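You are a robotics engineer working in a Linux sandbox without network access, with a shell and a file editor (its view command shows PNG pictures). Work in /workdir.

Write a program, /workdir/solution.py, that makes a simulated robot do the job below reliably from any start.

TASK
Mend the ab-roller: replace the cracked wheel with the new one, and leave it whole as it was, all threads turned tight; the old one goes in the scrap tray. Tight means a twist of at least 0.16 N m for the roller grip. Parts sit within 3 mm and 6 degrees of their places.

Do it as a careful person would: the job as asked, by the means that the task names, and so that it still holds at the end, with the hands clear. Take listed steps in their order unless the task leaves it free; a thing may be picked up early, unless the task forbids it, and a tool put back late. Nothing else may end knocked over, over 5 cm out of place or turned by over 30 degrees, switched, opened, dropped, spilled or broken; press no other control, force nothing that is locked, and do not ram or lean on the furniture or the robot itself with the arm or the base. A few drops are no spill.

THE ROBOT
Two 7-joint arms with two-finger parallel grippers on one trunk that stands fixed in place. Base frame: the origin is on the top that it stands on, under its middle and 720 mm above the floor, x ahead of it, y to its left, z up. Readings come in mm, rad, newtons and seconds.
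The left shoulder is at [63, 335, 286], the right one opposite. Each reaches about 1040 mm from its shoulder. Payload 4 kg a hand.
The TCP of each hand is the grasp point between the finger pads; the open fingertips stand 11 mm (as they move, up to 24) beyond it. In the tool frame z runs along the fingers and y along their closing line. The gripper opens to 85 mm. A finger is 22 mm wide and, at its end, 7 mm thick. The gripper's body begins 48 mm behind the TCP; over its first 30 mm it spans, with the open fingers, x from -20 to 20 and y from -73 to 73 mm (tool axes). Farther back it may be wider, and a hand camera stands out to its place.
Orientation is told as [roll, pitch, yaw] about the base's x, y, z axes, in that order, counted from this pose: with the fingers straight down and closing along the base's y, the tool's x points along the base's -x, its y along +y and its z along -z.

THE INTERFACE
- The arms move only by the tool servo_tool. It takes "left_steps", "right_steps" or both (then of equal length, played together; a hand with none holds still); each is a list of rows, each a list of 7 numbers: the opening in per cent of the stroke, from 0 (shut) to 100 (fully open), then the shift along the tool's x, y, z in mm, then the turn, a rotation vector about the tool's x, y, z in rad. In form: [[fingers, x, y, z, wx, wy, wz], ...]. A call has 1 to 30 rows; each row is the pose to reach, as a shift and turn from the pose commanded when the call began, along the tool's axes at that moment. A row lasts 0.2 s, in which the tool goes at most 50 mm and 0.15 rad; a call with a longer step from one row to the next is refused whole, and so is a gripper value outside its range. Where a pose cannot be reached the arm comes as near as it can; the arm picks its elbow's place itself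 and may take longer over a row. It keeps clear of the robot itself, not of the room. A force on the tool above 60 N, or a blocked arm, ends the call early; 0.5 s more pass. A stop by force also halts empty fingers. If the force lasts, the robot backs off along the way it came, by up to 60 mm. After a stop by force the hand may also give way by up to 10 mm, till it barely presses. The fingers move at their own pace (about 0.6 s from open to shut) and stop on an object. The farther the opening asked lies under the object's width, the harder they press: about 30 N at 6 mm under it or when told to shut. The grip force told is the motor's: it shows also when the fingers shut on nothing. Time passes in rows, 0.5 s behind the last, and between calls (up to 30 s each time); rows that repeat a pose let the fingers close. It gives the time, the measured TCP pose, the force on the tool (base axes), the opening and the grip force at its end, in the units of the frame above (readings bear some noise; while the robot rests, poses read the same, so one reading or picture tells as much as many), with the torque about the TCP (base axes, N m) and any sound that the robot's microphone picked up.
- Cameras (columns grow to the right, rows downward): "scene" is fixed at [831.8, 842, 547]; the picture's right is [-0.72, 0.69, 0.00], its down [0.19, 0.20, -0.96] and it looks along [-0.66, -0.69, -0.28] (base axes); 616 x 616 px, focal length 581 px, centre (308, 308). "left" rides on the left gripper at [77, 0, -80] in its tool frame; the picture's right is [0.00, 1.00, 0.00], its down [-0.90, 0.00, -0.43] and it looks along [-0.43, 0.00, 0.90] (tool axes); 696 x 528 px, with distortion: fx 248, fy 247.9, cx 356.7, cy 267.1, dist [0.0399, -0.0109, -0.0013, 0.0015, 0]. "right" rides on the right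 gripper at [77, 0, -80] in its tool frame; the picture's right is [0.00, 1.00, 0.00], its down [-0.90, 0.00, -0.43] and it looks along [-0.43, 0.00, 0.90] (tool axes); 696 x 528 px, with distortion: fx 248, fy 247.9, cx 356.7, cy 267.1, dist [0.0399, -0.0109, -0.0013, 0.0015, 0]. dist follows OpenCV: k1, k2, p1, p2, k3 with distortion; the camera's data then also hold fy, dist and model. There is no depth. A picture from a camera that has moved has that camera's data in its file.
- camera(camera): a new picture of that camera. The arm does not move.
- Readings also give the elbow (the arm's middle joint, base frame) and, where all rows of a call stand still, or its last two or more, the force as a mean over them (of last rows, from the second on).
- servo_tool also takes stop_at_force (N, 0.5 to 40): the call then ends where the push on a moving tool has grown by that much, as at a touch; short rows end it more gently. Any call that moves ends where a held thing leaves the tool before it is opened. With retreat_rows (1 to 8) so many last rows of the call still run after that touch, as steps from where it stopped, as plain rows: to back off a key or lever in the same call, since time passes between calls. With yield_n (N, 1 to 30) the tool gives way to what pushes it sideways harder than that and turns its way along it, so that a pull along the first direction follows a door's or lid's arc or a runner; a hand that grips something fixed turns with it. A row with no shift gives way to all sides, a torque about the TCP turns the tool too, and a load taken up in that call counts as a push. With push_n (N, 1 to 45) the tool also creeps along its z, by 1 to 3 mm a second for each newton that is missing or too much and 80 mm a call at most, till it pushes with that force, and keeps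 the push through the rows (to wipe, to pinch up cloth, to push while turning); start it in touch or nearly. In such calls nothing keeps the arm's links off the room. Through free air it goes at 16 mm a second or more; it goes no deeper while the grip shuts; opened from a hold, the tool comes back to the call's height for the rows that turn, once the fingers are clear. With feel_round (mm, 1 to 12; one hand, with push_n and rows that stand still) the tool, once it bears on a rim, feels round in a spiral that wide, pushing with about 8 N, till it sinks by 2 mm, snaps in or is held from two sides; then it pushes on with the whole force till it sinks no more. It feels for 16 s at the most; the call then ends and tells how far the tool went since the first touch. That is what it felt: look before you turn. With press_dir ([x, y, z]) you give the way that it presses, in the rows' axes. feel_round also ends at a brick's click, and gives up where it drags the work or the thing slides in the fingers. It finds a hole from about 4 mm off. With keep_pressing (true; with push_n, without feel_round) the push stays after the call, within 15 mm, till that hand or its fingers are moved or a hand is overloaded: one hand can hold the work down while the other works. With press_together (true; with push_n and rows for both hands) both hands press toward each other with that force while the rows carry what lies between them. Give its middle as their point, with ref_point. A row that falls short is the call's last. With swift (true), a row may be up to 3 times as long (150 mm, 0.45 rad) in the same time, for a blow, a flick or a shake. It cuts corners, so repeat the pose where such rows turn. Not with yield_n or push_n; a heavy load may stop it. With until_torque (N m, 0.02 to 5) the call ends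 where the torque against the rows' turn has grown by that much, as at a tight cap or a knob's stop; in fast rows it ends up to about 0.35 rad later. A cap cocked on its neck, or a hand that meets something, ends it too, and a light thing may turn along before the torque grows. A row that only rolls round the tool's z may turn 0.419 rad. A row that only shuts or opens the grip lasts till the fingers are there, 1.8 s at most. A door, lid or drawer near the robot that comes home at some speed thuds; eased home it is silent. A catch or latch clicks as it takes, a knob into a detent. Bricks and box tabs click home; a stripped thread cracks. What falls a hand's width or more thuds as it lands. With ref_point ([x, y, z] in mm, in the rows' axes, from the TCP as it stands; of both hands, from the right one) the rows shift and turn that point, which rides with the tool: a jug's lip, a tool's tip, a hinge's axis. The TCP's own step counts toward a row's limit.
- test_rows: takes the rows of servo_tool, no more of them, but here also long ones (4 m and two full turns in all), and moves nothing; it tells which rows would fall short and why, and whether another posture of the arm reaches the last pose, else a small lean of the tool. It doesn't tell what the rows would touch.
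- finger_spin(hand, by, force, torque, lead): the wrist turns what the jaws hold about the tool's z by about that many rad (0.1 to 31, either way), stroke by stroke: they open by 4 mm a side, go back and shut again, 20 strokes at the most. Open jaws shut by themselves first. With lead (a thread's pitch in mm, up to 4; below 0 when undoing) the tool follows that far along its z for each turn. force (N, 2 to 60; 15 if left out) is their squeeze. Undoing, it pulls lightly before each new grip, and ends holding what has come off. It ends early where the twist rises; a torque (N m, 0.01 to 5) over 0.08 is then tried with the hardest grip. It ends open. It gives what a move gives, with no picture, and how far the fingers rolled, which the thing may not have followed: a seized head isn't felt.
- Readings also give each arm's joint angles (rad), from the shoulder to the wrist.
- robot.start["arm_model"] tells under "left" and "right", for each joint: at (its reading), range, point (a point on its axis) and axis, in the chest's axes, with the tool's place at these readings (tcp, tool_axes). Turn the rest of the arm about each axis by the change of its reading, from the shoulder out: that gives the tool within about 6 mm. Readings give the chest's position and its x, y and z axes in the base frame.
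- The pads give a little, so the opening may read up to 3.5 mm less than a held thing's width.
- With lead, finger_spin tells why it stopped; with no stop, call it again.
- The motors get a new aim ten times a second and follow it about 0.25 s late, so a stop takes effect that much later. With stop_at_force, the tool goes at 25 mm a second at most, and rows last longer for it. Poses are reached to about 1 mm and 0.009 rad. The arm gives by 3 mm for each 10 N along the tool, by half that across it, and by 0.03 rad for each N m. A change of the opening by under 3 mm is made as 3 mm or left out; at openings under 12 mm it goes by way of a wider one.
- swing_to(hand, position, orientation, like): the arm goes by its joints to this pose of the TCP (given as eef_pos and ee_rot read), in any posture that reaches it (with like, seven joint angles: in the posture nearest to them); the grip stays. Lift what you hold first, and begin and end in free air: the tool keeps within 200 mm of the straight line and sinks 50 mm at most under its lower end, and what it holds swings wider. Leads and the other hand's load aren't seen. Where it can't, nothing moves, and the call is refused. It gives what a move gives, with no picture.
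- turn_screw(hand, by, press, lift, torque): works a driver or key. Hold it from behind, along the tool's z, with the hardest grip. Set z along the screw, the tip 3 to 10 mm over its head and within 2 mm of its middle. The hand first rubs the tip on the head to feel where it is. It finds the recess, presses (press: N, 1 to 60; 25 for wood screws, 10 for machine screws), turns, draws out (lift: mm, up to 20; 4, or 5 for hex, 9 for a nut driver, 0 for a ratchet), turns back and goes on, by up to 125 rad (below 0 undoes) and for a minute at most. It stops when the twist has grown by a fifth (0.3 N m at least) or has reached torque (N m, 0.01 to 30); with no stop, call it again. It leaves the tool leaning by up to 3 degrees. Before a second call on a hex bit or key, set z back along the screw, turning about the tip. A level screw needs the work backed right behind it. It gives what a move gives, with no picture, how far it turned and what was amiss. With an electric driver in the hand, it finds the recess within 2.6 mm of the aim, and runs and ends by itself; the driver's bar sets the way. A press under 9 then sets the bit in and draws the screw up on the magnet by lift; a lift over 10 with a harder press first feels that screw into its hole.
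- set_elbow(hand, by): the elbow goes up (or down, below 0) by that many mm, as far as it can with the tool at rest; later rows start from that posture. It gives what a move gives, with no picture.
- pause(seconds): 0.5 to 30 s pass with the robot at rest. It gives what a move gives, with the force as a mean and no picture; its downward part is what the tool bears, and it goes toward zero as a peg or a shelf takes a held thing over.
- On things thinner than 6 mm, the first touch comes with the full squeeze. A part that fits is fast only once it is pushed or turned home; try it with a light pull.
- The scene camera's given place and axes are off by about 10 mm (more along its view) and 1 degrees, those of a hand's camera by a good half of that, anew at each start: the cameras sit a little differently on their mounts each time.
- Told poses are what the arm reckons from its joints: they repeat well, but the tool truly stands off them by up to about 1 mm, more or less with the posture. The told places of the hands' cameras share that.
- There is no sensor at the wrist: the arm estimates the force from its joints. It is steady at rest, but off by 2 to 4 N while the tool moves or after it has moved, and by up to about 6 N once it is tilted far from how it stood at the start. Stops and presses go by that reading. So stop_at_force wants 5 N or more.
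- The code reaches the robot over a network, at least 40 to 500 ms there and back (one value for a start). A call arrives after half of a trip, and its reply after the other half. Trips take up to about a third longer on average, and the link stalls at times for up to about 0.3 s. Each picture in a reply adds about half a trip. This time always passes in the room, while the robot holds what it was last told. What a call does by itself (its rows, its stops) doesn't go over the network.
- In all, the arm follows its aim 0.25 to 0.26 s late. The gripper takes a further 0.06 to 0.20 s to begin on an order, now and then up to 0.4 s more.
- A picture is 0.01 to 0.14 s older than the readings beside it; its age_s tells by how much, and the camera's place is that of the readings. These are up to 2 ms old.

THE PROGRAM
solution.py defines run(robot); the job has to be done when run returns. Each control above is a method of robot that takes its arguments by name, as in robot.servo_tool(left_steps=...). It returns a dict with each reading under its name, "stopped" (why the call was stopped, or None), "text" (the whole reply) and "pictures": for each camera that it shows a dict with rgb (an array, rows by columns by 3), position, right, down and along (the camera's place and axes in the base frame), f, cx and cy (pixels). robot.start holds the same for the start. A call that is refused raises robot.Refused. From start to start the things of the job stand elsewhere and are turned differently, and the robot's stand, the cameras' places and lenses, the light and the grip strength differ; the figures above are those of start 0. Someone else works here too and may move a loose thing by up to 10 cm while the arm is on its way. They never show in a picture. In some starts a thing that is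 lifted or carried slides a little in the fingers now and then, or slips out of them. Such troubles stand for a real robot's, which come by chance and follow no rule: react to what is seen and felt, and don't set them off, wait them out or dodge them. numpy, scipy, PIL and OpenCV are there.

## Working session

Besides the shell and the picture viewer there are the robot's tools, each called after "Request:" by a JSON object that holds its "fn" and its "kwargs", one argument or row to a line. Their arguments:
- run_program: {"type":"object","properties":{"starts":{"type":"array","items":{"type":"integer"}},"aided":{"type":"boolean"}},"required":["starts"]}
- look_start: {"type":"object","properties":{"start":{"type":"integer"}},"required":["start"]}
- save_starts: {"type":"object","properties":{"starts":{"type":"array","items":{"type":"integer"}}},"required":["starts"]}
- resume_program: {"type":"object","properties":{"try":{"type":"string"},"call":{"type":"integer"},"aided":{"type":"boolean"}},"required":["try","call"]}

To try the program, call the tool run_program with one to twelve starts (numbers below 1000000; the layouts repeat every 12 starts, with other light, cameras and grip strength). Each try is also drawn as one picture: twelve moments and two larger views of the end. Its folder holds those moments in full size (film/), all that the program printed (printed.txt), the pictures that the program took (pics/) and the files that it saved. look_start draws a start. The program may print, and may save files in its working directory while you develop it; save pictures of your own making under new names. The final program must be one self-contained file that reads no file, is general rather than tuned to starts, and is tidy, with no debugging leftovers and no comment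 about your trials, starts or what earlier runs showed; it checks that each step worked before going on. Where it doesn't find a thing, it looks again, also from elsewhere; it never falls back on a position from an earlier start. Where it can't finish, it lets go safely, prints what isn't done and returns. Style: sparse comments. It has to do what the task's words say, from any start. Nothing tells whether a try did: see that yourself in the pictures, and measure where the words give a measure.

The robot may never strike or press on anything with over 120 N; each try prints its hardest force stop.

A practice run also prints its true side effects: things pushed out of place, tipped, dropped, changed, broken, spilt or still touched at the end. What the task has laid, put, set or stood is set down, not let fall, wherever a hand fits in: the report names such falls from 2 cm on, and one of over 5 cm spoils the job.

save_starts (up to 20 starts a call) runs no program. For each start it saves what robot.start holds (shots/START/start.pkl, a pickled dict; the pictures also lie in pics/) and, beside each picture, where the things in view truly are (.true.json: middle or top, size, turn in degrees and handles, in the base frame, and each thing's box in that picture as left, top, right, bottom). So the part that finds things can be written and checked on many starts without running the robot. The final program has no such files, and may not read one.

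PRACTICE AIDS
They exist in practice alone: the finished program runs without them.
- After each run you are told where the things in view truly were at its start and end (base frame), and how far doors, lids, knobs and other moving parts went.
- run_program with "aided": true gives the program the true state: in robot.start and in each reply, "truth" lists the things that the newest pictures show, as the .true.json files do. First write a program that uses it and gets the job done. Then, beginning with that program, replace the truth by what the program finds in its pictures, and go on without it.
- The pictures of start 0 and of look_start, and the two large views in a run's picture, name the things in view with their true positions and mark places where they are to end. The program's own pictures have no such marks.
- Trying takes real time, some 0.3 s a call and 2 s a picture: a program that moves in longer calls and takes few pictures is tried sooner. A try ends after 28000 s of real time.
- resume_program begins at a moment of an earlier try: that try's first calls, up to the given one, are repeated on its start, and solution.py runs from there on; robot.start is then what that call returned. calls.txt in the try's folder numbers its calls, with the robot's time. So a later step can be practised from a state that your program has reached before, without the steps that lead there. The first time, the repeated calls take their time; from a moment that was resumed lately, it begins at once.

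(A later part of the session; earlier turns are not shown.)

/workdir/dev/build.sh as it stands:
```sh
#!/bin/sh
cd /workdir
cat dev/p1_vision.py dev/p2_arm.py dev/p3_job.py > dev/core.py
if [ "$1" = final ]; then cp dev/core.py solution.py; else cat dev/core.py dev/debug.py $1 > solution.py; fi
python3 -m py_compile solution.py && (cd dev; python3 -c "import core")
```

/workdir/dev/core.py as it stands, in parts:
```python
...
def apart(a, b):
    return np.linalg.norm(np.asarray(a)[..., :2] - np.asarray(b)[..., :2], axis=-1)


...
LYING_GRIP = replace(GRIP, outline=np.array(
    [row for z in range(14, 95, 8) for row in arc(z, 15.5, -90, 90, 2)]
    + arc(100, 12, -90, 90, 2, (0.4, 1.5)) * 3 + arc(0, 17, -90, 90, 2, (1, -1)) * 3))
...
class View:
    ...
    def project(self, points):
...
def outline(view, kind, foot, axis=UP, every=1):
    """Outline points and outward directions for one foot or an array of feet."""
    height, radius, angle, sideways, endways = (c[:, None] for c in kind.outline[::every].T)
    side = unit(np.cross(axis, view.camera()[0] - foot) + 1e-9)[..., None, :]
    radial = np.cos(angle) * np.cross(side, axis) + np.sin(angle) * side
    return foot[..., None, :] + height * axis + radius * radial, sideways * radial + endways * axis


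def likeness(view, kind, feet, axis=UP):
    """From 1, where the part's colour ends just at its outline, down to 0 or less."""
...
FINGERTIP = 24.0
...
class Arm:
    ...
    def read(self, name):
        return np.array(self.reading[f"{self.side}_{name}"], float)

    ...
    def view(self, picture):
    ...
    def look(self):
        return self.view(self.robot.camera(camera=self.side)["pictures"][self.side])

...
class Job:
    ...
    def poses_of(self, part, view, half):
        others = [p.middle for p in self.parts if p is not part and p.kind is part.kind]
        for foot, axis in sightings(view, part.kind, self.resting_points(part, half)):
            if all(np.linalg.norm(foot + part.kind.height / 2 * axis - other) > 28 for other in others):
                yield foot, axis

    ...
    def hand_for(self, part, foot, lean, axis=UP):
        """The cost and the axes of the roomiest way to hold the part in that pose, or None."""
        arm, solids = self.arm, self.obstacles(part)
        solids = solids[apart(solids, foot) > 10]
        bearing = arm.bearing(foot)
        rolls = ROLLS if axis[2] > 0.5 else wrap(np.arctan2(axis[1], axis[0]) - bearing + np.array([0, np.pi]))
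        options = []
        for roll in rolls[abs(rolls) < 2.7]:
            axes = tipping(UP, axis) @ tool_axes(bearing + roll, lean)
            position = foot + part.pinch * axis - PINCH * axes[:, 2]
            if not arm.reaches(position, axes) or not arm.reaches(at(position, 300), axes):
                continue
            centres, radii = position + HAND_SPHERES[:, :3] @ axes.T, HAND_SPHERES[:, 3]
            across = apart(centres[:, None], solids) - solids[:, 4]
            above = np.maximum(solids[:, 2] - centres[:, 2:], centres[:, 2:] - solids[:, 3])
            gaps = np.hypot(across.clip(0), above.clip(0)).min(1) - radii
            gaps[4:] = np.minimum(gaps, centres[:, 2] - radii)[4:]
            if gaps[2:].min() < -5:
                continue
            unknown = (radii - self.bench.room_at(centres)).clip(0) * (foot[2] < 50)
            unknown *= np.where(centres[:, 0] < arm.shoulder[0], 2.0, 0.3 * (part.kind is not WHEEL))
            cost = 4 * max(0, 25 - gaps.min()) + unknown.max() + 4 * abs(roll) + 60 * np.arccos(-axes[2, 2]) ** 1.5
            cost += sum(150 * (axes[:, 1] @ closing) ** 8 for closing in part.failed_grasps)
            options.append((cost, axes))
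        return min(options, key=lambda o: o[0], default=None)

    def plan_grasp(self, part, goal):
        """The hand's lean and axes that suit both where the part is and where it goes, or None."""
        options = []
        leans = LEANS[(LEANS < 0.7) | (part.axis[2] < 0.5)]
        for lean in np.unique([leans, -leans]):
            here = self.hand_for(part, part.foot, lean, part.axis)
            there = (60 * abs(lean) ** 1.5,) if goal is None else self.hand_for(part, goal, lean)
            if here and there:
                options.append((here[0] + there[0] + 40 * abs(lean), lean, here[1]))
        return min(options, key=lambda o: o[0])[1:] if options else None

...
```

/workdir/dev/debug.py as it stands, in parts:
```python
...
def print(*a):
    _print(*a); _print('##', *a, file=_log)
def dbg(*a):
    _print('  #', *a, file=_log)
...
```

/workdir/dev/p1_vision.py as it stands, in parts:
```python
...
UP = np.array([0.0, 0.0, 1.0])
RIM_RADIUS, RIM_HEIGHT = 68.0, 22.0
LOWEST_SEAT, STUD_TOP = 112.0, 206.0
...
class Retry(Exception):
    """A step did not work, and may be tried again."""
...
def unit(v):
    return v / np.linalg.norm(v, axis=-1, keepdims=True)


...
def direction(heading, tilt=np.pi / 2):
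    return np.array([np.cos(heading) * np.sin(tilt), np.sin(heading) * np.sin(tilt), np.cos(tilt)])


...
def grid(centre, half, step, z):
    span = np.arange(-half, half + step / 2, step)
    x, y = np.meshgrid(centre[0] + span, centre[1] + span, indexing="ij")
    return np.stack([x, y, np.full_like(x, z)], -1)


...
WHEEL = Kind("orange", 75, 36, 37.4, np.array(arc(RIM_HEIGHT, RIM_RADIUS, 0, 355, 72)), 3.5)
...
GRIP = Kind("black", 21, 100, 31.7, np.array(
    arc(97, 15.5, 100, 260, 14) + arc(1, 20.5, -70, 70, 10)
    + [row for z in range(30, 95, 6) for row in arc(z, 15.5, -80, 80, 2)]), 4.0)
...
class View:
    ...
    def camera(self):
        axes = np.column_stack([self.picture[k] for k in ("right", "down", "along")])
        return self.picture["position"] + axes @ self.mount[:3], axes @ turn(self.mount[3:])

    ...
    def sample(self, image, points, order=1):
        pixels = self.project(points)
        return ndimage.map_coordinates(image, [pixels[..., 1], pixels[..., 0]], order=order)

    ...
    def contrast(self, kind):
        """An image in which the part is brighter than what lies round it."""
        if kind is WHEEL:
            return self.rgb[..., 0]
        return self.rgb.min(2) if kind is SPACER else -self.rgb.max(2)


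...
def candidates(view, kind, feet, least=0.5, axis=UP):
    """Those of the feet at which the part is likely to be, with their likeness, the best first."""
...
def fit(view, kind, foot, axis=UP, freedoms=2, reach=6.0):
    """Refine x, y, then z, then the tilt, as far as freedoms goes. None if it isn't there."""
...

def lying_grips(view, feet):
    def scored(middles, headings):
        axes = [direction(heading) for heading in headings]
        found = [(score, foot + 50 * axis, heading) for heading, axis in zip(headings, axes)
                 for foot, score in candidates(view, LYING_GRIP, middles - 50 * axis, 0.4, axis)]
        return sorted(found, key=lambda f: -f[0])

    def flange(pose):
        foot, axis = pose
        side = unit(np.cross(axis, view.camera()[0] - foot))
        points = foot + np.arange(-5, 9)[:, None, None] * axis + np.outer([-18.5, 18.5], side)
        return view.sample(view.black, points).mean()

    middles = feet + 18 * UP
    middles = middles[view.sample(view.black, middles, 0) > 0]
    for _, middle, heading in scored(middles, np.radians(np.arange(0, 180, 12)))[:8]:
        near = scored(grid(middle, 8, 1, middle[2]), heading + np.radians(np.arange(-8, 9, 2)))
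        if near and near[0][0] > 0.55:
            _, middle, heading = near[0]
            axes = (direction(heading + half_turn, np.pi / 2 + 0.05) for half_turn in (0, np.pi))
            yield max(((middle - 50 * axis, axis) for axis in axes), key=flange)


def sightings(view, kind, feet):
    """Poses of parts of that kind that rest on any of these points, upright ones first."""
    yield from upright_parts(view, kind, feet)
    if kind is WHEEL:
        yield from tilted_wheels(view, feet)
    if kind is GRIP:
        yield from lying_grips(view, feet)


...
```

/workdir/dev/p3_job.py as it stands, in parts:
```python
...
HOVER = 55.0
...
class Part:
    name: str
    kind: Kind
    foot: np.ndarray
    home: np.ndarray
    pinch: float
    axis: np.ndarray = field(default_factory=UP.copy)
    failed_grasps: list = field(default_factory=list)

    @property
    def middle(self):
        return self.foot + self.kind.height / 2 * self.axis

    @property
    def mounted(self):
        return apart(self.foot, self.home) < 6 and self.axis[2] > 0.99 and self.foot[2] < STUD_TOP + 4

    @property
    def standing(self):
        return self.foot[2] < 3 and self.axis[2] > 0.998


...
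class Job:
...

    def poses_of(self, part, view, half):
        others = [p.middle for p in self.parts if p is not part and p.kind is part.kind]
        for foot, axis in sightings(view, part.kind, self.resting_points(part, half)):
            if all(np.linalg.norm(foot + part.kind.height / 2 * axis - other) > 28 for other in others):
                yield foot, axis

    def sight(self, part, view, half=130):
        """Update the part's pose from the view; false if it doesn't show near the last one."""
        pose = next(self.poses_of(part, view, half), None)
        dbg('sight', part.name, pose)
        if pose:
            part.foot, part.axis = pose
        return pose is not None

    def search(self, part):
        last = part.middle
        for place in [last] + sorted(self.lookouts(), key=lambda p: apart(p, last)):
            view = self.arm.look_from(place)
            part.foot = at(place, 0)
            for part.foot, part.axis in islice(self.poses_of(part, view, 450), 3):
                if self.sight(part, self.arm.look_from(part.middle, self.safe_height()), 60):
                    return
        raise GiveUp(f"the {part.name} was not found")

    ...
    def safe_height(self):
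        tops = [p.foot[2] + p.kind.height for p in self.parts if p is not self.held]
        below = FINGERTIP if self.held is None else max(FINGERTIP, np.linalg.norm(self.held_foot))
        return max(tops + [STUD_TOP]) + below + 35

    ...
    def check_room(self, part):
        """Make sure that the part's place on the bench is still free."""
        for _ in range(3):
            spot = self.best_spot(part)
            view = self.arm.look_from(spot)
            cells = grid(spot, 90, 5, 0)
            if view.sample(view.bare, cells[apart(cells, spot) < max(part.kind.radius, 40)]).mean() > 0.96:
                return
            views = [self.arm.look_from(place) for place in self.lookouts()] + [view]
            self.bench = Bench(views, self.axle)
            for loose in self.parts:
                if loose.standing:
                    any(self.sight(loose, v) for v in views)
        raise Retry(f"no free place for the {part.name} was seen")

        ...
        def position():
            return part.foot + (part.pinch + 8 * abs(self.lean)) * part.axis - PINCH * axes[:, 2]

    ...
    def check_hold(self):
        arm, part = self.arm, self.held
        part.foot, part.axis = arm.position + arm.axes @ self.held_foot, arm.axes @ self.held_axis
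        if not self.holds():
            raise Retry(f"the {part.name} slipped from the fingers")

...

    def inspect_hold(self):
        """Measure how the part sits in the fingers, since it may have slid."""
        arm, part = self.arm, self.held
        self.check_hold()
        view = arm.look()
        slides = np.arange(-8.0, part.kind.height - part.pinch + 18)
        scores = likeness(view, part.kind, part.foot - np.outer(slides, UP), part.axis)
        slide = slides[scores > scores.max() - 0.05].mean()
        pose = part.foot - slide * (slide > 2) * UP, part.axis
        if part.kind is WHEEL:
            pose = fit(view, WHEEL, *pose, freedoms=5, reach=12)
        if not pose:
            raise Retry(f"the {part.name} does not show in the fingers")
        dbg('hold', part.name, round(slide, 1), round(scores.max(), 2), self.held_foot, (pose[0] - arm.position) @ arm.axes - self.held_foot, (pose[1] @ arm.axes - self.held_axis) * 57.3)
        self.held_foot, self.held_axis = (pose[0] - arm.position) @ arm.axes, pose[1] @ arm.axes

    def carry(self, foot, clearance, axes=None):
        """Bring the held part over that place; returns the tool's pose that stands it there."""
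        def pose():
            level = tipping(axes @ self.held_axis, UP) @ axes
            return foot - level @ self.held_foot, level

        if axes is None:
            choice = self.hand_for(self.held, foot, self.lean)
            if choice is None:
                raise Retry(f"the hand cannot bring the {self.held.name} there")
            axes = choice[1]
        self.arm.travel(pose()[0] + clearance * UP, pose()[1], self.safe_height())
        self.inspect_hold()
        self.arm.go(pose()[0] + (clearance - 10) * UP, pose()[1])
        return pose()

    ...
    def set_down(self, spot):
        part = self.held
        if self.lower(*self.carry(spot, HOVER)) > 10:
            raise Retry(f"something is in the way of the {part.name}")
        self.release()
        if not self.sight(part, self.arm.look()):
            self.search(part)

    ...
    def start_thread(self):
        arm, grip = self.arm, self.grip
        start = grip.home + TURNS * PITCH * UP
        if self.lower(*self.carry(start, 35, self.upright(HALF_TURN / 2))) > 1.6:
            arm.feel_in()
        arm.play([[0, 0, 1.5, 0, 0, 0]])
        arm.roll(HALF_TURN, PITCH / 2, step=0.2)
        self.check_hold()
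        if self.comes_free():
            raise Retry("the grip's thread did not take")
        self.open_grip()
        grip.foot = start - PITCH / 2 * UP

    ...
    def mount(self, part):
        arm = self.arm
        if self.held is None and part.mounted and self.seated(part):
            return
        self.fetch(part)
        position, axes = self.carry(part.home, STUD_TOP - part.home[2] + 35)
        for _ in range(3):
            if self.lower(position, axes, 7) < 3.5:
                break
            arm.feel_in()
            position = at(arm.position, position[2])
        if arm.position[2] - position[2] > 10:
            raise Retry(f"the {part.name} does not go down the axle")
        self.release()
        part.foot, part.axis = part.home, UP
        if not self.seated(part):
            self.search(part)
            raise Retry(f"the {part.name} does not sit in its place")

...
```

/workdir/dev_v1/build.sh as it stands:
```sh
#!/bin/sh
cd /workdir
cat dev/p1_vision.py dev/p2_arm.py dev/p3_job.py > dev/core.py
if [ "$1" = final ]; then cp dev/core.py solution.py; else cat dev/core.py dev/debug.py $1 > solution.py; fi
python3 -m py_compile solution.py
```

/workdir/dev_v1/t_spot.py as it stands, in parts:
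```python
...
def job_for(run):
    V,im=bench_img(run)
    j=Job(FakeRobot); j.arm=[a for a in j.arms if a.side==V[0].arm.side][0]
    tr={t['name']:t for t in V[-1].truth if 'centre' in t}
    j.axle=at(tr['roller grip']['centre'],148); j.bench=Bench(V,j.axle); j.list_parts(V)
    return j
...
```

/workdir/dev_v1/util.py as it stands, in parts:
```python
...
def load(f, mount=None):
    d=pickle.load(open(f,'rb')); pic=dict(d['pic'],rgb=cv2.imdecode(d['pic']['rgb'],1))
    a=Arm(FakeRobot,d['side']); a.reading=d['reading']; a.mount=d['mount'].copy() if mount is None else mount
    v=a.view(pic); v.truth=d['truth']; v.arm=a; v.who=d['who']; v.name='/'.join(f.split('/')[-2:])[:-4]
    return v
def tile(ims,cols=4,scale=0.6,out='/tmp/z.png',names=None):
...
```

```bash
cd /workdir && sed -i 's/60 \* np.arccos(-axes\[2, 2\]) \*\* 1.5/120 * (1 + axes[2, 2])/; s/there = (60 \* abs(lean) \*\* 1.5,)/there = (60 * lean ** 2,)/' dev/p3_job.py && dev/build.sh; cd dev; wc -l core.py; python3 - <<'E'
from t_spot import *
import time
j=job_for('../runs/015_start6')
ims=[]
for k in range(34,40):
    v=load(f'../runs/015_start6/v0{k}.pkl')
    j.grip.foot=np.array([203.,-629,0]); t=time.time()
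    P=list(j.poses_of(j.grip,v,450)); print(k,[(int(apart(f+50*a,(330,-687))),round(float(likeness(v,LYING_GRIP,f,a)),2)) for f,a in P])
    if k in (34,36):
        f,a=P[0]; pts,out=outline(v,LYING_GRIP,f,a); c=v.project(f+50*a).astype(int); x0,y0=max(c[0]-60,0),max(c[1]-50,0)
        for src in (v.picture['rgb'],np.dstack([v.black*255]*3).astype(np.uint8)):
            im=cv2.resize(src[y0:y0+100,x0:x0+120],None,fx=3,fy=3,interpolation=cv2.INTER_NEAREST)
            for q,col in ((pts-4*out,(0,255,0)),(pts+4*out,(255,0,0))):
                for p in v.project(q): cv2.circle(im,(int((p[0]-x0+.5)*3),int((p[1]-y0+.5)*3)),2,col,-1)
            ims.append(im)
tile(ims,4,0.8)
E
```

```text
1146 core.py
34 [(20, 1.0), (270, 0.67), (28, 0.71), (248, 0.6), (443, 0.64), (254, 0.62), (265, 0.61), (419, 0.62)]
35 [(2, 1.0), (223, 0.57), (22, 0.67), (218, 0.5), (2, 0.98), (227, 0.61), (521, 0.62), (238, 0.37)]
36 [(3, 0.91), (31, 0.85), (312, 0.61), (3, 0.96), (248, 0.3), (29, 0.93), (341, 0.52), (263, 0.6)]
37 [(4, 0.94), (81, 0.57), (300, 0.64), (3, 0.86), (94, 0.45), (77, 0.63), (77, 0.61), (5, 0.93)]
38 [(3, 0.99), (213, 0.53), (287, 0.62), (254, 0.58), (3, 1.0), (24, 0.66), (30, 0.6), (489, 0.46)]
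39 [(2, 1.0), (300, 0.87), (268, 0.63), (465, 0.8), (432, 0.81), (240, 0.73), (465, 0.8), (24, 0.69)]
```

View /tmp/z.png

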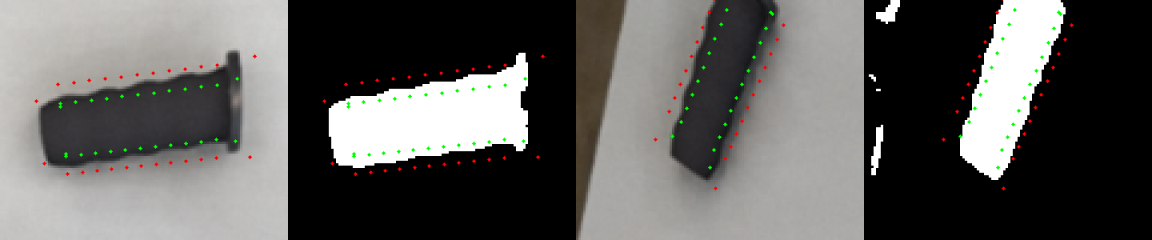

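```bash
cd /workdir && python3 - <<'E'
s=open('dev/p1_vision.py').read()
old=s[s.index("def lying_grips("):s.index("def sightings(")]
new='''def lying_grips(view, feet):
    def flange(pose):
        foot, axis = pose
        side = unit(np.cross(axis, view.camera()[0] - foot))
        points = foot + np.arange(-5, 9)[:, None, None] * axis + np.outer([-18.5, 18.5], side)
        return view.sample(view.contrast(GRIP), points).mean(1).max()

    middles = feet + 18 * UP
    middles = middles[view.sample(view.black, middles, 0) > 0]
    found = [(score, foot + 50 * direction(heading), heading) for heading in np.radians(np.arange(0, 180, 12))
             for foot, score in candidates(view, LYING_GRIP, middles - 50 * direction(heading), 0.5, direction(heading))]
    for _, middle, heading in sorted(found, key=lambda f: -f[0])[:6]:
        near, headings = grid(middle, 10, 1, middle[2]).reshape(-1, 3), heading + np.radians(np.arange(-12, 13, 2))
        scores = np.array([likeness(view, LYING_GRIP, near - 50 * direction(h), direction(h)) for h in headings])
        if scores.max() > 0.7:
            rows, columns = np.nonzero(scores > scores.max() - 0.04)
            axes = [direction(headings[rows].mean() + flip, np.pi / 2 + 0.05) for flip in (0, np.pi)]
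            yield max(((near[columns].mean(0) - 50 * axis, axis) for axis in axes), key=flange)


'''
s=s.replace(old,new)
open('dev/p1_vision.py','w').write(s)
E
dev/build.sh
```

```text
(no output)
```

Request:
{"fn": "run_program", "kwargs": {
  "starts": [4,5,6,12,13,14],
  "aided": true
}}

```text
start 4: the program ran to its end; ended at 222 s after 118 calls; force stops 0; side effects: ar grip is still touched; picture: runs/017_start4/film.png
truly, at the start (base frame, mm): wheel middle [310.0, -249.0, 18.0], turned 149.0 degrees; wheel middle [150.0, -20.0, 166.0], turned 90.0 degrees; white spacer middle [150.0, -20.0, 190.0], turned 90.0 degrees; roller grip middle [150.0, -20.0, 246.0], turned 90.0 degrees; cracked wheel middle [150.0, -20.0, 130.0], turned 90.0 degrees; scrap top [241.0, 230.0, 4.0], turned 90.0 degrees
truly, at the end (base frame, mm): wheel middle [310.0, -249.0, 18.0], turned 149.0 degrees; wheel middle [150.0, -20.0, 166.0], turned 90.0 degrees; white spacer middle [150.0, -20.0, 190.0], turned 90.0 degrees; roller grip middle [325.0, -80.0, 51.0], turned -175.0 degrees; cracked wheel middle [150.0, -20.0, 130.0], turned 90.0 degrees; scrap top [241.0, 230.0, 4.0], turned 90.0 degrees; scrap tray middle [241.0, 230.0, 18.0], turned 90.0 degrees; red wound rope middle [248.0, -505.0, 16.0], turned 93.0 degrees
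Trouble: the grip found nothing to rest on
Trouble: the grip found nothing to rest on
Trouble: the grip found nothing to rest on
Trouble: the grip found nothing to rest on
Trouble: the grip found nothing to rest on
Trouble: the grip found nothing to rest on
Not done: too many tries

start 5: the program ran to its end; ended at 516 s after 277 calls; force stops 0; side effects: none; picture: runs/017_start5/film.png
truly, at the start (base frame, mm): wheel middle [173.0, -729.0, 18.0], turned -115.0 degrees; wheel middle [151.0, -520.0, 166.0], turned 90.0 degrees; white spacer middle [150.0, -520.0, 190.0], turned 90.0 degrees; roller grip middle [151.0, -520.0, 246.0], turned 90.0 degrees; cracked wheel middle [151.0, -520.0, 130.0], turned 90.0 degrees; scrap top [241.0, -270.0, 4.0], turned 90.0 degrees
truly, at the end (base frame, mm): wheel middle [150.0, -520.0, 130.0], turned -104.0 degrees; wheel middle [150.0, -521.0, 166.0], turned 90.0 degrees; white spacer middle [150.0, -519.0, 190.0], turned 89.0 degrees; roller grip middle [151.0, -520.0, 246.0], turned -111.0 degrees; cracked wheel middle [241.0, -271.0, 22.0], turned 172.0 degrees; scrap top [240.0, -270.0, 4.0], turned 90.0 degrees
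truly, parts that move: yellow prize box left inner wall turns from 90 (shut) to 0 (open) degrees: 0 at the start, 0 to 0 on the way, 0 at the end
Done.

start 6: the program ran to its end; ended at 218 s after 118 calls; force stops 0; side effects: ar grip is still touched; picture: runs/017_start6/film.png
truly, at the start (base frame, mm): wheel middle [273.0, -584.0, 18.0], turned -84.0 degrees; wheel middle [150.0, -520.0, 166.0], turned 90.0 degrees; white spacer middle [150.0, -520.0, 190.0], turned 90.0 degrees; roller grip middle [150.0, -520.0, 246.0], turned 90.0 degrees; cracked wheel middle [150.0, -520.0, 130.0], turned 90.0 degrees; scrap top [240.0, -270.0, 4.0], turned 90.0 degrees
truly, at the end (base frame, mm): wheel middle [273.0, -584.0, 18.0], turned -84.0 degrees; wheel middle [150.0, -520.0, 166.0], turned 90.0 degrees; roller grip middle [191.0, -755.0, 53.0], turned 154.0 degrees; cracked wheel middle [150.0, -520.0, 130.0], turned 90.0 degrees; scrap top [240.0, -270.0, 4.0], turned 90.0 degrees; red wound rope middle [248.0, -1005.0, 16.0], turned 93.0 degrees; spare cord middle [180.0, -1143.0, 2.0]
Trouble: the grip found nothing to rest on
Trouble: the grip found nothing to rest on
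Trouble: the grip found nothing to rest on
Trouble: the grip found nothing to rest on
Trouble: the grip found nothing to rest on
Trouble: the grip found nothing to rest on
Not done: too many tries

start 12: the program ran to its end; ended at 477 s after 294 calls; force stops 0; side effects: none; picture: runs/017_start12/film.png
truly, at the start (base frame, mm): wheel middle [231.0, -156.0, 18.0], turned 144.0 degrees; wheel middle [151.0, -20.0, 166.0], turned 90.0 degrees; white spacer middle [150.0, -20.0, 190.0], turned 90.0 degrees; roller grip middle [151.0, -20.0, 246.0], turned 90.0 degrees; cracked wheel middle [151.0, -20.0, 130.0], turned 90.0 degrees; scrap top [241.0, 230.0, 4.0], turned 90.0 degrees
truly, at the end (base frame, mm): wheel middle [151.0, -20.0, 130.0], turned 143.0 degrees; wheel middle [151.0, -19.0, 166.0], turned 94.0 degrees; white spacer middle [151.0, -19.0, 190.0], turned 101.0 degrees; roller grip middle [151.0, -20.0, 246.0], turned 74.0 degrees; cracked wheel middle [240.0, 231.0, 22.0], turned 137.0 degrees; scrap top [241.0, 230.0, 4.0], turned 90.0 degrees; red wound rope middle [249.0, -505.0, 16.0], turned 93.0 degrees
truly, parts that move: yellow prize box left inner wall turns from 90 (shut) to 0 (open) degrees: 0 at the start, 0 to 0 on the way, 0 at the end; yellow prize box left outer wall turns from 90 (shut) to 0 (open) degrees: -0 at the start, -0 to -0 on the way, -0 at the end
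Trouble: the new wheel slipped from the fingers
Done.

start 13: the program ran to its end; ended at 484 s after 280 calls; force stops 0; side effects: none; picture: runs/017_start13/film.png
truly, at the start (base frame, mm): wheel middle [147.0, -744.0, 18.0], turned -137.0 degrees; wheel middle [150.0, -520.0, 166.0], turned 90.0 degrees; white spacer middle [150.0, -520.0, 190.0], turned 90.0 degrees; roller grip middle [150.0, -520.0, 246.0], turned 90.0 degrees; cracked wheel middle [150.0, -520.0, 130.0], turned 90.0 degrees; scrap top [240.0, -270.0, 4.0], turned 90.0 degrees
truly, at the end (base frame, mm): wheel middle [151.0, -520.0, 130.0], turned -124.0 degrees; wheel middle [150.0, -520.0, 166.0], turned 89.0 degrees; white spacer middle [151.0, -520.0, 190.0], turned 83.0 degrees; roller grip middle [150.0, -520.0, 246.0], turned -108.0 degrees; cracked wheel middle [242.0, -269.0, 22.0], turned 173.0 degrees; scrap top [240.0, -270.0, 4.0], turned 90.0 degrees
truly, parts that move: yellow prize box left inner wall turns from 90 (shut) to 0 (open) degrees: 0 at the start, 0 to 0 on the way, 0 at the end
Done.

start 14: the program ran to its end; ended at 212 s after 118 calls; force stops 0; side effects: ar grip is still touched; picture: runs/017_start14/film.png
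truly, at the start (base frame, mm): wheel middle [77.0, -733.0, 18.0], turned -8.0 degrees; wheel middle [150.0, -520.0, 166.0], turned 90.0 degrees; white spacer middle [150.0, -520.0, 190.0], turned 90.0 degrees; roller grip middle [150.0, -520.0, 246.0], turned 90.0 degrees; cracked wheel middle [150.0, -520.0, 130.0], turned 90.0 degrees; scrap top [240.0, -270.0, 4.0], turned 90.0 degrees
truly, at the end (base frame, mm): wheel middle [77.0, -733.0, 18.0], turned -8.0 degrees; wheel middle [150.0, -520.0, 166.0], turned 90.0 degrees; white spacer middle [150.0, -520.0, 190.0], turned 90.0 degrees; roller grip middle [-109.0, -717.0, 53.0], turned 112.0 degrees; cracked wheel middle [150.0, -520.0, 130.0], turned 90.0 degrees; scrap top [240.0, -270.0, 4.0], turned 90.0 degrees; leaflet middle [-115.0, -304.0, 133.0], turned 90.0 degrees
Trouble: the grip found nothing to rest on
Trouble: the grip found nothing to rest on
Trouble: the grip found nothing to rest on
Trouble: the grip found nothing to rest on
Trouble: the grip found nothing to rest on
Trouble: the grip found nothing to rest on
Not done: too many tries
```

```bash
cd /workdir && for s in 4 6 14 5 13; do grep "# hold" runs/017_start$s/log.txt | head -2; done | cut -c1-140; cat > dev/ov.py <<'E'
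from util import *
def overlay(v,kind,f,a=UP,src=None,half=(90,110),zoom=2):
    pts,out=outline(v,kind,f,a); c=v.project(pts).mean(0).astype(int); x0,y0=max(c[0]-half[0],0),max(c[1]-half[1],0)
    src=v.picture['rgb'] if src is None else np.dstack([src*255]*3).astype(np.uint8)
    im=cv2.resize(src[y0:y0+2*half[1],x0:x0+2*half[0]],None,fx=zoom,fy=zoom,interpolation=cv2.INTER_NEAREST)
    for q,col in ((pts-kind.band*out,(0,255,0)),(pts+kind.band*out,(255,0,255))):
        for p in v.project(q): cv2.circle(im,(int((p[0]-x0+.5)*zoom),int((p[1]-y0+.5)*zoom)),2,col,-1)
    return im
def true_foot(v,name,k=0):
    t=[t for t in v.truth if t['name']==name and 'centre' in t][k]
    return np.array(t['centre'],float)-{'roller grip':50,'white spacer':6}.get(name,18)*UP
E
cd dev; python3 - <<'E'
from ov import *
ims=[]
for s in (4,6,13):
    v=load(f'../runs/017_start{s}/v009.pkl'); f=true_foot(v,'roller grip')
    ims+=[overlay(v,GRIP,f,zoom=1.5),overlay(v,GRIP,f,src=v.black+0.4*(1-v.clear),zoom=1.5)]
    print((f-v.arm.position)@v.arm.axes, likeness(v,GRIP,f-np.outer(np.arange(-8,50,3),UP)))
tile(ims,6,0.8)
E
```

```text
  # hold grip 11.5 0.58 [-0.17 -0.   80.8 ] [-0.03 -0.02 11.5 ] [ 0. -0. -0.]
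  # hold grip -0.5 0.58 [-0.2  -0.02 92.3 ] [-0. -0.  0.] [-0. -0.  0.]
  # hold grip 13.0 0.62 [-0.08  0.   81.2 ] [-0.05  0.   13.  ] [-0. -0.  0.]
  # hold grip 0.0 0.62 [-0.14  0.   94.2 ] [ 0.  0. -0.] [-0. -0.  0.]
  # hold grip 12.0 0.61 [-0.1  -0.   80.19] [ 0.06  0.02 12.  ] [-0. -0. -0.]
  # hold grip -0.5 0.6 [-0.04  0.02 92.19] [-0.  0. -0.] [ 0. -0.  0.]
  # hold grip 0.5 0.65 [-0.63  0.   81.2 ] [ 0. -0. -0.] [-0.  0.  0.]
  # hold spacer -7.5 0.13 [-0.55 -0.   26.63] [0. 0. 0.] [ 0.  0. -0.]
  # hold grip 5.8 0.59 [-0.09 -0.   80.9 ] [-0.02 -0.03  5.75] [-0.  0.  0.]
  # hold spacer 0.0 0.24 [ 0.14  0.   25.7 ] [ 0. -0. -0.] [ 0. -0.  0.]
[-0.02 -0.14 80.7 ] [0.38 0.36 0.41 0.4  0.52 0.51 0.58 0.53 0.49 0.41 0.39 0.35 0.34 0.32 0.33 0.3  0.33 0.32 0.34 0.32]
[-237.75  -29.43  253.84] [0.91 0.99 0.96 0.9  0.79 0.7  0.61 0.58 0.57 0.56 0.56 0.56 0.55 0.57 0.56 0.55 0.54 0.55 0.51 0.52]
[-197.4    43.28  254.59] [0.57 0.64 0.76 0.9  0.81 0.58 0.53 0.55 0.54 0.54 0.53 0.53 0.52 0.55 0.55 0.58 0.57 0.57 0.56 0.55]
```

View /tmp/z.png

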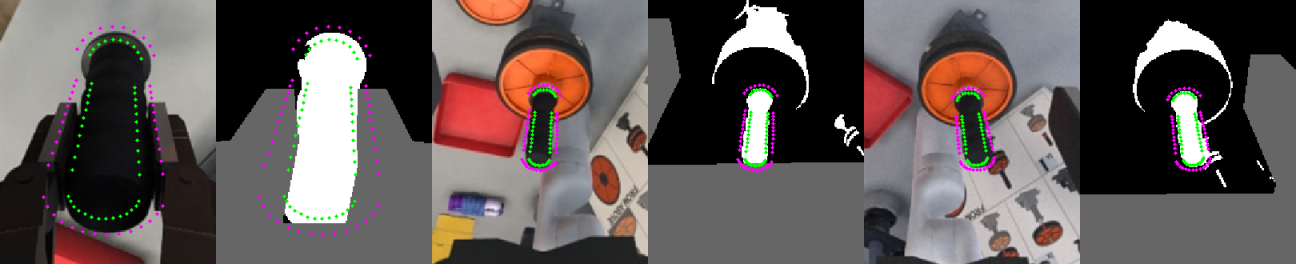

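```bash
cd /workdir && python3 - <<'E'
s=open('dev/p3_job.py').read()
def rep(a,b):
    global s
    assert s.count(a)==1,a
    s=s.replace(a,b)
rep(s[s.index("    def inspect_hold("):s.index("    def carry(")],'''    def inspect_hold(self, foot):
        """Measure how a wheel sits in the fingers; under a small part, check that no wheel is in the way."""
        arm, part = self.arm, self.held
        self.check_hold()
        view = arm.look()
        if part.kind is WHEEL:
            pose = fit(view, WHEEL, part.foot, part.axis, freedoms=5, reach=16)
            if not pose:
                raise Retry(f"the {part.name} does not show in the fingers")
            dbg('hold', part.name, self.held_foot, (pose[0] - arm.position) @ arm.axes - self.held_foot, (pose[1] @ arm.axes - self.held_axis) * 57.3)
            self.held_foot, self.held_axis = (pose[0] - arm.position) @ arm.axes, pose[1] @ arm.axes
        elif foot[2] == 0 and view.sample(view.orange, grid(foot, 30, 5, RIM_HEIGHT)).mean() > 0.1:
            self.review([view])
            raise Retry(f"a wheel lies where the {part.name} was to go")

''')
rep("        self.inspect_hold()\n","        self.inspect_hold(foot)\n")
rep('''            for loose in self.parts:
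                if loose.standing:
                    any(self.sight(loose, v) for v in views)
''','''            self.review(views)
''')
rep('''    def search(self, part):''','''    def review(self, views):
        """Follow the standing parts that someone has moved."""
        for part in self.parts:
            if part.standing:
                poses = (pose for view in views for pose in self.poses_of(part, view, 130, upright_parts))
                part.foot, part.axis = next(poses, (part.foot, part.axis))

    def search(self, part):''')
rep('''    def poses_of(self, part, view, half):''','''    def poses_of(self, part, view, half, finder=sightings):''')
rep("in sightings(view, part.kind,","in finder(view, part.kind,")
rep('''self.carry(spot, HOVER)) > 10:''','''self.carry(spot, HOVER)) > part.slack:''')
rep('''    @property
    def mounted(self):''','''    @property
    def slack(self):
        """How far the part can slide down in the fingers unseen."""
        return 45 if self.kind is GRIP else 10

    @property
    def mounted(self):''')
rep("if arm.position[2] - position[2] > 10:","if arm.position[2] - position[2] > part.slack:")
rep("return max(tops + [STUD_TOP]) + below + 35","return max(tops + [STUD_TOP]) + below + 20")
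rep("FINGERTIP if self.held is None else max(FINGERTIP, np.linalg.norm(self.held_foot))","FINGERTIP if self.held is None else np.linalg.norm(self.held_foot) + self.held.slack")
rep("self.carry(start, 35, self","self.carry(start, HOVER, self")
rep("STUD_TOP - part.home[2] + 35)","STUD_TOP - part.home[2] + 30)")
open('dev/p3_job.py','w').write(s)
E
dev/build.sh; f(){ sed -e 's/ q \[[^]]*\]//' | cut -c1-220; }; grep -B3 -A14 "Trouble" runs/017_start12/log.txt | grep -v "travel>" | f;  grep -h "# seated\|# tray" runs/017_start{5,12,13}/log.txt | sed 's/array//g' | cut -c1-100; for s in 5 12 13; do grep "# twist" runs/017_start$s/log.txt | awk '{printf "%s ",$3} END{print $0}'; done; cat runs/017_*/log.txt | grep -o " e \[[^]]*\]" | python3 -c "
import sys,numpy as np
q=np.array([l.strip()[3:-1].split() for l in sys.stdin],float); print(q.min(0),q.max(0))"
```

```text
  # sight new wheel (array([ 231.26, -156.33,    0.  ]), array([0., 0., 1.]))
267.9 fetch>take>clasp>fingers [ 231.6 -156.6   48.6] F [ 0.5 -1.3  1.7] Mz 0.02 w 36.5 28.7 e [ -4 -17 515] 
269.4 fetch>take>lift>go [ 231.2 -156.4  190. ] F [ 0.3  1.5 -0.2] Mz -0.07 w 2.9 2.8 e [ -9  31 574] ['heard: thud', 'stopped in row 6 (left hand): the held thing left the tool; the commanded pose is now the measured on
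## Trouble: the new wheel slipped from the fingers
270.9 recover>fingers [ 231.1 -156.1  189.9] F [0.9 1.3 1.7] Mz -0.04 w 55.3 0.0 e [ -9  31 574] 
271.9 recover>back_off>go [ 231.  -156.   245.4] F [ 1.2 -0.5 -0.8] Mz 0.0 w 55.3 0.1 e [ -4  49 591] 
LOOK 26 recover>search>look_from [('wheel', [231, -153, 18], 146, 0), ('wheel', [306, 434, 18], -172, 0), ('white s', [316, 51, 6], 118, 0), ('roller ', [86, -180, 50], 30, 0), ('cracked', [240, 231, 22], 137, 0)]
LOOK 27 recover>search>look_from [('wheel', [231, -153, 18], 146, 0), ('wheel', [306, 434, 18], -172, 0), ('white s', [316, 51, 6], 118, 0), ('roller ', [86, -180, 50], 30, 0), ('cracked', [240, 231, 22], 137, 0), ('scra
  # sight new wheel (array([ 232.18, -153.47,    0.  ]), array([0., 0., 1.]))
  # plan new wheel -0.0 [ 0.34 -0.94 -0.  ] [-0.  0. -1.]
LOOK 28 take><genexpr>>reach_round>stays [('wheel', [242, -204, 18], 146, 0), ('wheel', [306, 434, 18], -172, 0), ('white s', [316, 51, 6], 118, 0), ('roller ', [86, -180, 50], 30, 0), ('cracked', [240, 231, 22], 137, 0)
  # sight new wheel (array([ 242.9 , -203.45,    0.  ]), array([0., 0., 1.]))
  # plan new wheel -0.0 [ 0.32 -0.95 -0.  ] [-0.  0. -1.]
  # tray [ 239.9 -270.1    4. ]
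  # tray [ 240.4  -269.24    4.  ]
  # seated new wheel (([-0.62, -0.31,  0.05]), ([ 0.17, -0.13, 57.3 ]))
  # seated sound wheel (([-0.14, -0.63, -0.46]), ([ 0.06, -0.04, 57.3 ]))
  # seated spacer (([-0.08, -0.45,  0.  ]), ([ 0. ,  0. , 57.3]))
  # tray [239.94 230.7    4.  ]
  # tray [240.6  230.95   4.  ]
  # seated new wheel (([ 0.39, -0.02,  0.05]), ([-0.09, -0.02, 57.3 ]))
  # seated sound wheel (([ 0.5 ,  0.83, -0.44]), ([-0.02, -0.2 , 57.3 ]))
  # seated spacer (([ 0.2 , -0.66,  0.  ]), ([ 0. ,  0. , 57.3]))
  # tray [ 239.97 -269.75    4.  ]
  # tray [ 239.45 -270.19    4.  ]
  # seated new wheel (([ 1.02,  0.16, -0.23]), ([-0.17, -0.03, 57.3 ]))
  # seated sound wheel (([ 0.07,  0.36, -0.3 ]), ([-0.09,  0.14, 57.3 ]))
  # seated spacer (([ 1.19, -1.07,  0.  ]), ([ 0. ,  0. , 57.3]))
0.03 0.02 0.02 0.01 0.02 -0.03 0.11 0.52 0.63   # twist 0.63 [ 150.3  -519.37  196.  ]
0.06 -0.14 -0.12 0.1 -0.06 0.03 0.22 0.52 0.69   # twist 0.69 [151.26 -20.07 196.  ]
0.0 -0.03 -0.01 -0.01 0.06 0.01 0.22 0.5 0.5   # twist 0.5 [ 149.77 -520.37  196.  ]
[-235. -691.  471.] [290. 492. 707.]
```

Request:
{"fn": "run_program", "kwargs": {
  "starts": [4,6,14,15,16,23],
  "aided": true
}}

```text
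start 4: the program ran to its end; ended at 479 s after 283 calls; force stops 0; side effects: none; picture: runs/018_start4/film.png
truly, at the start (base frame, mm): wheel middle [310.0, -249.0, 18.0], turned 149.0 degrees; wheel middle [150.0, -20.0, 166.0], turned 90.0 degrees; white spacer middle [150.0, -20.0, 190.0], turned 90.0 degrees; roller grip middle [150.0, -20.0, 246.0], turned 90.0 degrees; cracked wheel middle [150.0, -20.0, 130.0], turned 90.0 degrees; scrap top [241.0, 230.0, 4.0], turned 90.0 degrees
truly, at the end (base frame, mm): wheel middle [150.0, -20.0, 130.0], turned 141.0 degrees; wheel middle [151.0, -21.0, 166.0], turned 92.0 degrees; white spacer middle [150.0, -20.0, 190.0], turned 135.0 degrees; roller grip middle [150.0, -20.0, 246.0], turned -105.0 degrees; cracked wheel middle [242.0, 230.0, 22.0], turned 136.0 degrees; scrap top [241.0, 230.0, 4.0], turned 90.0 degrees; red wound rope middle [248.0, -505.0, 16.0], turned 93.0 degrees
truly, parts that move: yellow prize box left inner wall turns from 90 (shut) to 0 (open) degrees: 0 at the start, 0 to 0 on the way, 0 at the end
Trouble: the left hand did not arrive (stopped in row 7 (left hand): the held thing left the tool)
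Done.

start 6: the program ran to its end; ended at 515 s after 290 calls; force stops 0; side effects: none; picture: runs/018_start6/film.png
truly, at the start (base frame, mm): wheel middle [273.0, -584.0, 18.0], turned -84.0 degrees; wheel middle [150.0, -520.0, 166.0], turned 90.0 degrees; white spacer middle [150.0, -520.0, 190.0], turned 90.0 degrees; roller grip middle [150.0, -520.0, 246.0], turned 90.0 degrees; cracked wheel middle [150.0, -520.0, 130.0], turned 90.0 degrees; scrap top [240.0, -270.0, 4.0], turned 90.0 degrees
truly, at the end (base frame, mm): wheel middle [151.0, -520.0, 130.0], turned -100.0 degrees; wheel middle [151.0, -520.0, 166.0], turned 89.0 degrees; white spacer middle [151.0, -520.0, 190.0], turned 78.0 degrees; roller grip middle [150.0, -520.0, 246.0], turned -111.0 degrees; cracked wheel middle [241.0, -269.0, 22.0], turned 173.0 degrees; scrap top [240.0, -270.0, 4.0], turned 90.0 degrees
truly, parts that move: yellow prize box left inner wall turns from 90 (shut) to 0 (open) degrees: 0 at the start, 0 to 0 on the way, 0 at the end
Done.

start 14: the program ran to its end; ended at 504 s after 290 calls; force stops 0; side effects: none; picture: runs/018_start14/film.png
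truly, at the start (base frame, mm): wheel middle [77.0, -733.0, 18.0], turned -8.0 degrees; wheel middle [150.0, -520.0, 166.0], turned 90.0 degrees; white spacer middle [150.0, -520.0, 190.0], turned 90.0 degrees; roller grip middle [150.0, -520.0, 246.0], turned 90.0 degrees; cracked wheel middle [150.0, -520.0, 130.0], turned 90.0 degrees; scrap top [240.0, -270.0, 4.0], turned 90.0 degrees
truly, at the end (base frame, mm): wheel middle [151.0, -520.0, 130.0], turned -45.0 degrees; wheel middle [150.0, -520.0, 166.0], turned 90.0 degrees; white spacer middle [150.0, -519.0, 190.0], turned -30.0 degrees; roller grip middle [150.0, -520.0, 246.0], turned -106.0 degrees; cracked wheel middle [241.0, -268.0, 22.0], turned 173.0 degrees; scrap top [240.0, -270.0, 4.0], turned 90.0 degrees
truly, parts that move: yellow prize box left inner wall turns from 90 (shut) to 0 (open) degrees: 0 at the start, 0 to 0 on the way, 0 at the end
Done.

start 15: the program ran to its end; ended at 553 s after 287 calls; force stops 0; side effects: none; picture: runs/018_start15/film.png
truly, at the start (base frame, mm): wheel middle [119.0, -779.0, 18.0], turned 104.0 degrees; wheel middle [150.0, -520.0, 166.0], turned 90.0 degrees; white spacer middle [150.0, -520.0, 190.0], turned 90.0 degrees; roller grip middle [150.0, -520.0, 246.0], turned 90.0 degrees; cracked wheel middle [150.0, -520.0, 130.0], turned 90.0 degrees; scrap top [240.0, -270.0, 4.0], turned 90.0 degrees
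truly, at the end (base frame, mm): wheel middle [150.0, -520.0, 130.0], turned 121.0 degrees; wheel middle [151.0, -520.0, 166.0], turned 89.0 degrees; white spacer middle [150.0, -519.0, 190.0], turned 89.0 degrees; roller grip middle [150.0, -520.0, 246.0], turned -113.0 degrees; cracked wheel middle [243.0, -269.0, 22.0], turned 173.0 degrees; scrap top [240.0, -270.0, 4.0], turned 90.0 degrees
truly, parts that move: yellow prize box left inner wall turns from 90 (shut) to 0 (open) degrees: 0 at the start, 0 to 0 on the way, 0 at the end
Done.

start 16: the program ran to its end; ended at 499 s after 292 calls; force stops 0; side effects: none; picture: runs/018_start16/film.png
truly, at the start (base frame, mm): wheel middle [310.0, -249.0, 18.0], turned 149.0 degrees; wheel middle [150.0, -20.0, 166.0], turned 90.0 degrees; white spacer middle [150.0, -20.0, 190.0], turned 90.0 degrees; roller grip middle [150.0, -20.0, 246.0], turned 90.0 degrees; cracked wheel middle [150.0, -20.0, 130.0], turned 90.0 degrees; scrap top [241.0, 230.0, 4.0], turned 90.0 degrees
truly, at the end (base frame, mm): wheel middle [151.0, -20.0, 130.0], turned 141.0 degrees; wheel middle [151.0, -20.0, 166.0], turned 92.0 degrees; white spacer middle [151.0, -19.0, 190.0], turned 97.0 degrees; roller grip middle [150.0, -20.0, 246.0], turned -108.0 degrees; cracked wheel middle [241.0, 228.0, 22.0], turned 136.0 degrees; scrap top [241.0, 230.0, 4.0], turned 90.0 degrees; red wound rope middle [248.0, -505.0, 16.0], turned 93.0 degrees
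truly, parts that move: yellow prize box left inner wall turns from 90 (shut) to 0 (open) degrees: 0 at the start, 0 to 0 on the way, 0 at the end
Done.

start 23: the program ran to its end; ended at 541 s after 288 calls; force stops 0; side effects: none; picture: runs/018_start23/film.png
truly, at the start (base frame, mm): wheel middle [195.0, -798.0, 18.0], turned -152.0 degrees; wheel middle [200.0, -570.0, 166.0], turned 90.0 degrees; white spacer middle [200.0, -570.0, 190.0], turned 90.0 degrees; roller grip middle [200.0, -570.0, 246.0], turned 90.0 degrees; cracked wheel middle [200.0, -570.0, 130.0], turned 90.0 degrees; scrap top [290.0, -320.0, 4.0], turned 90.0 degrees
truly, at the end (base frame, mm): wheel middle [200.0, -570.0, 130.0], turned -138.0 degrees; wheel middle [200.0, -570.0, 166.0], turned 89.0 degrees; roller grip middle [200.0, -570.0, 246.0], turned -112.0 degrees; cracked wheel middle [291.0, -318.0, 22.0], turned 152.0 degrees; scrap top [290.0, -320.0, 4.0], turned 90.0 degrees; yellow prize box right front ear middle [380.0, 454.0, 2.0], turned to -0.0 degrees (shut 90.0, open 0.0)
truly, parts that move: yellow prize box right front ear turns from 90 (shut) to 0 (open) degrees: -0 at the start, -0 to -0 on the way, -0 at the end; yellow prize box left inner wall turns from 90 (shut) to 0 (open) degrees: 0 at the start, 0 to 0 on the way, 0 at the end
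Done.
```

```bash
cd /workdir && cat > dev/sum.py <<'E'
import sys,re,glob,numpy as np
for d in sorted(glob.glob(sys.argv[1]+'*'),key=lambda s:(s.split('_')[0],int(s.split('start')[1]))):
    L=open(d+'/log.txt').read().split('\n')
    e=np.array([m.group(1).split() for l in L if (m:=re.search(r' e \[([^]]*)\]',l))],float)
    F=np.array([m.group(1).split() for l in L if (m:=re.search(r' F \[([^]]*)\]',l))],float)
    tw=[l.split()[2] for l in L if '# twist' in l]
    ff=max(float(m.group(1)) for l in L if (m:=re.search(r' w \S+ (\S+) q',l)))
    leans=[l.split('[')[0].split()[-1] for l in L if '# plan' in l]
    print(d[5:],'elbow x',e[:,0].min(),'z',e[:,2].min(),'F',np.linalg.norm(F,axis=1).max().round(),'grip',ff,'tw',len(tw),tw[-3:],'feel',sum('feel_in' in l for l in L),'oor',sum('out of reach' in l for l in L),'leans',' '.join(x.replace('-0.0','0') for x in leans),[l[3:60] for l in L if l.startswith('## ') and 'Done' not in l])
E
python3 dev/sum.py runs/018; f(){ sed -e 's/ q \[[^]]*\]//' | cut -c1-220; }; grep -B3 -A9 "Trouble" runs/018_start4/log.txt | grep -v "look_from>travel>" | f
```

```text
018_start4 elbow x -137.0 z 517.0 F 17.0 grip 44.6 tw 9 ['0.1', '0.39', '0.46'] feel 0 oor 0 leans 0 0 0.2 -0.1 0 0 0 ['Trouble: the left hand did not arrive (stopped in row 7 (']
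018_start6 elbow x -165.0 z 477.0 F 11.0 grip 45.4 tw 9 ['0.15', '0.39', '0.37'] feel 2 oor 0 leans 0 0 0.2 0 0 0 0 []
018_start14 elbow x -231.0 z 550.0 F 18.0 grip 41.5 tw 9 ['0.19', '0.28', '0.38'] feel 1 oor 0 leans 0 0 0.2 0.28 0 0 0 []
018_start15 elbow x -190.0 z 520.0 F 12.0 grip 40.7 tw 9 ['0.18', '0.42', '0.33'] feel 1 oor 0 leans 0 0 0.2 0 0 0 0 []
018_start16 elbow x -140.0 z 526.0 F 12.0 grip 33.5 tw 9 ['-0.21', '0.39', '0.37'] feel 0 oor 0 leans 0 0 0.2 -0.1 0 0 0 0 []
018_start23 elbow x -164.0 z 512.0 F 11.0 grip 38.5 tw 9 ['0.22', '0.37', '0.35'] feel 0 oor 0 leans 0 0 0.1 0 0 0 0 []
  # spot sound wheel [ 150.15 -200.39    0.  ] [4.06]
  # spot spacer [330.15 -95.39   0.  ] [25.]
192.0 set_down>carry>travel>sweep [331.2 -95.7 261.8] F [ 0.5 -0.9 -1.5] Mz 0.0 w 0.0 34.2 e [ 63  63 612] ['heard: thud', 'stopped in row 7 (left hand): the held thing left the tool; the commanded pose is now the measur
## Trouble: the left hand did not arrive (stopped in row 7 (left hand): the held thing left the tool)
193.7 recover>fingers [331.3 -95.7 261.8] F [ 0.4 -0.9 -1.3] Mz -0.01 w 55.5 0.1 e [ 61  63 612] 
194.7 recover>back_off>go [331.  -95.3 316.7] F [ 0.5 -0.7 -2.8] Mz -0.1 w 55.5 0.0 e [ 68  80 625] 
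LOOK 13 recover>search>look_from [('wheel', [310, -249, 18], 149, 0), ('wheel', [150, -20, 166], 90, 0), ('white s', [339, -96, 6], 153, 0), ('roller ', [324, 45, 50], 165, 0), ('cracked', [150, -20, 130], 90, 0)]
LOOK 14 recover>search>look_from [('wheel', [310, -249, 18], 149, 0), ('wheel', [150, -20, 166], 90, 0), ('white s', [339, -96, 6], 153, 0), ('roller ', [324, 45, 50], 165, 0), ('cracked', [150, -20, 130], 90, 0), ('scra
  # sight spacer (array([339.76, -97.23,   0.  ]), array([0., 0., 1.]))
  # spot sound wheel [ 150.15 -200.39    0.  ] [4.06]
```

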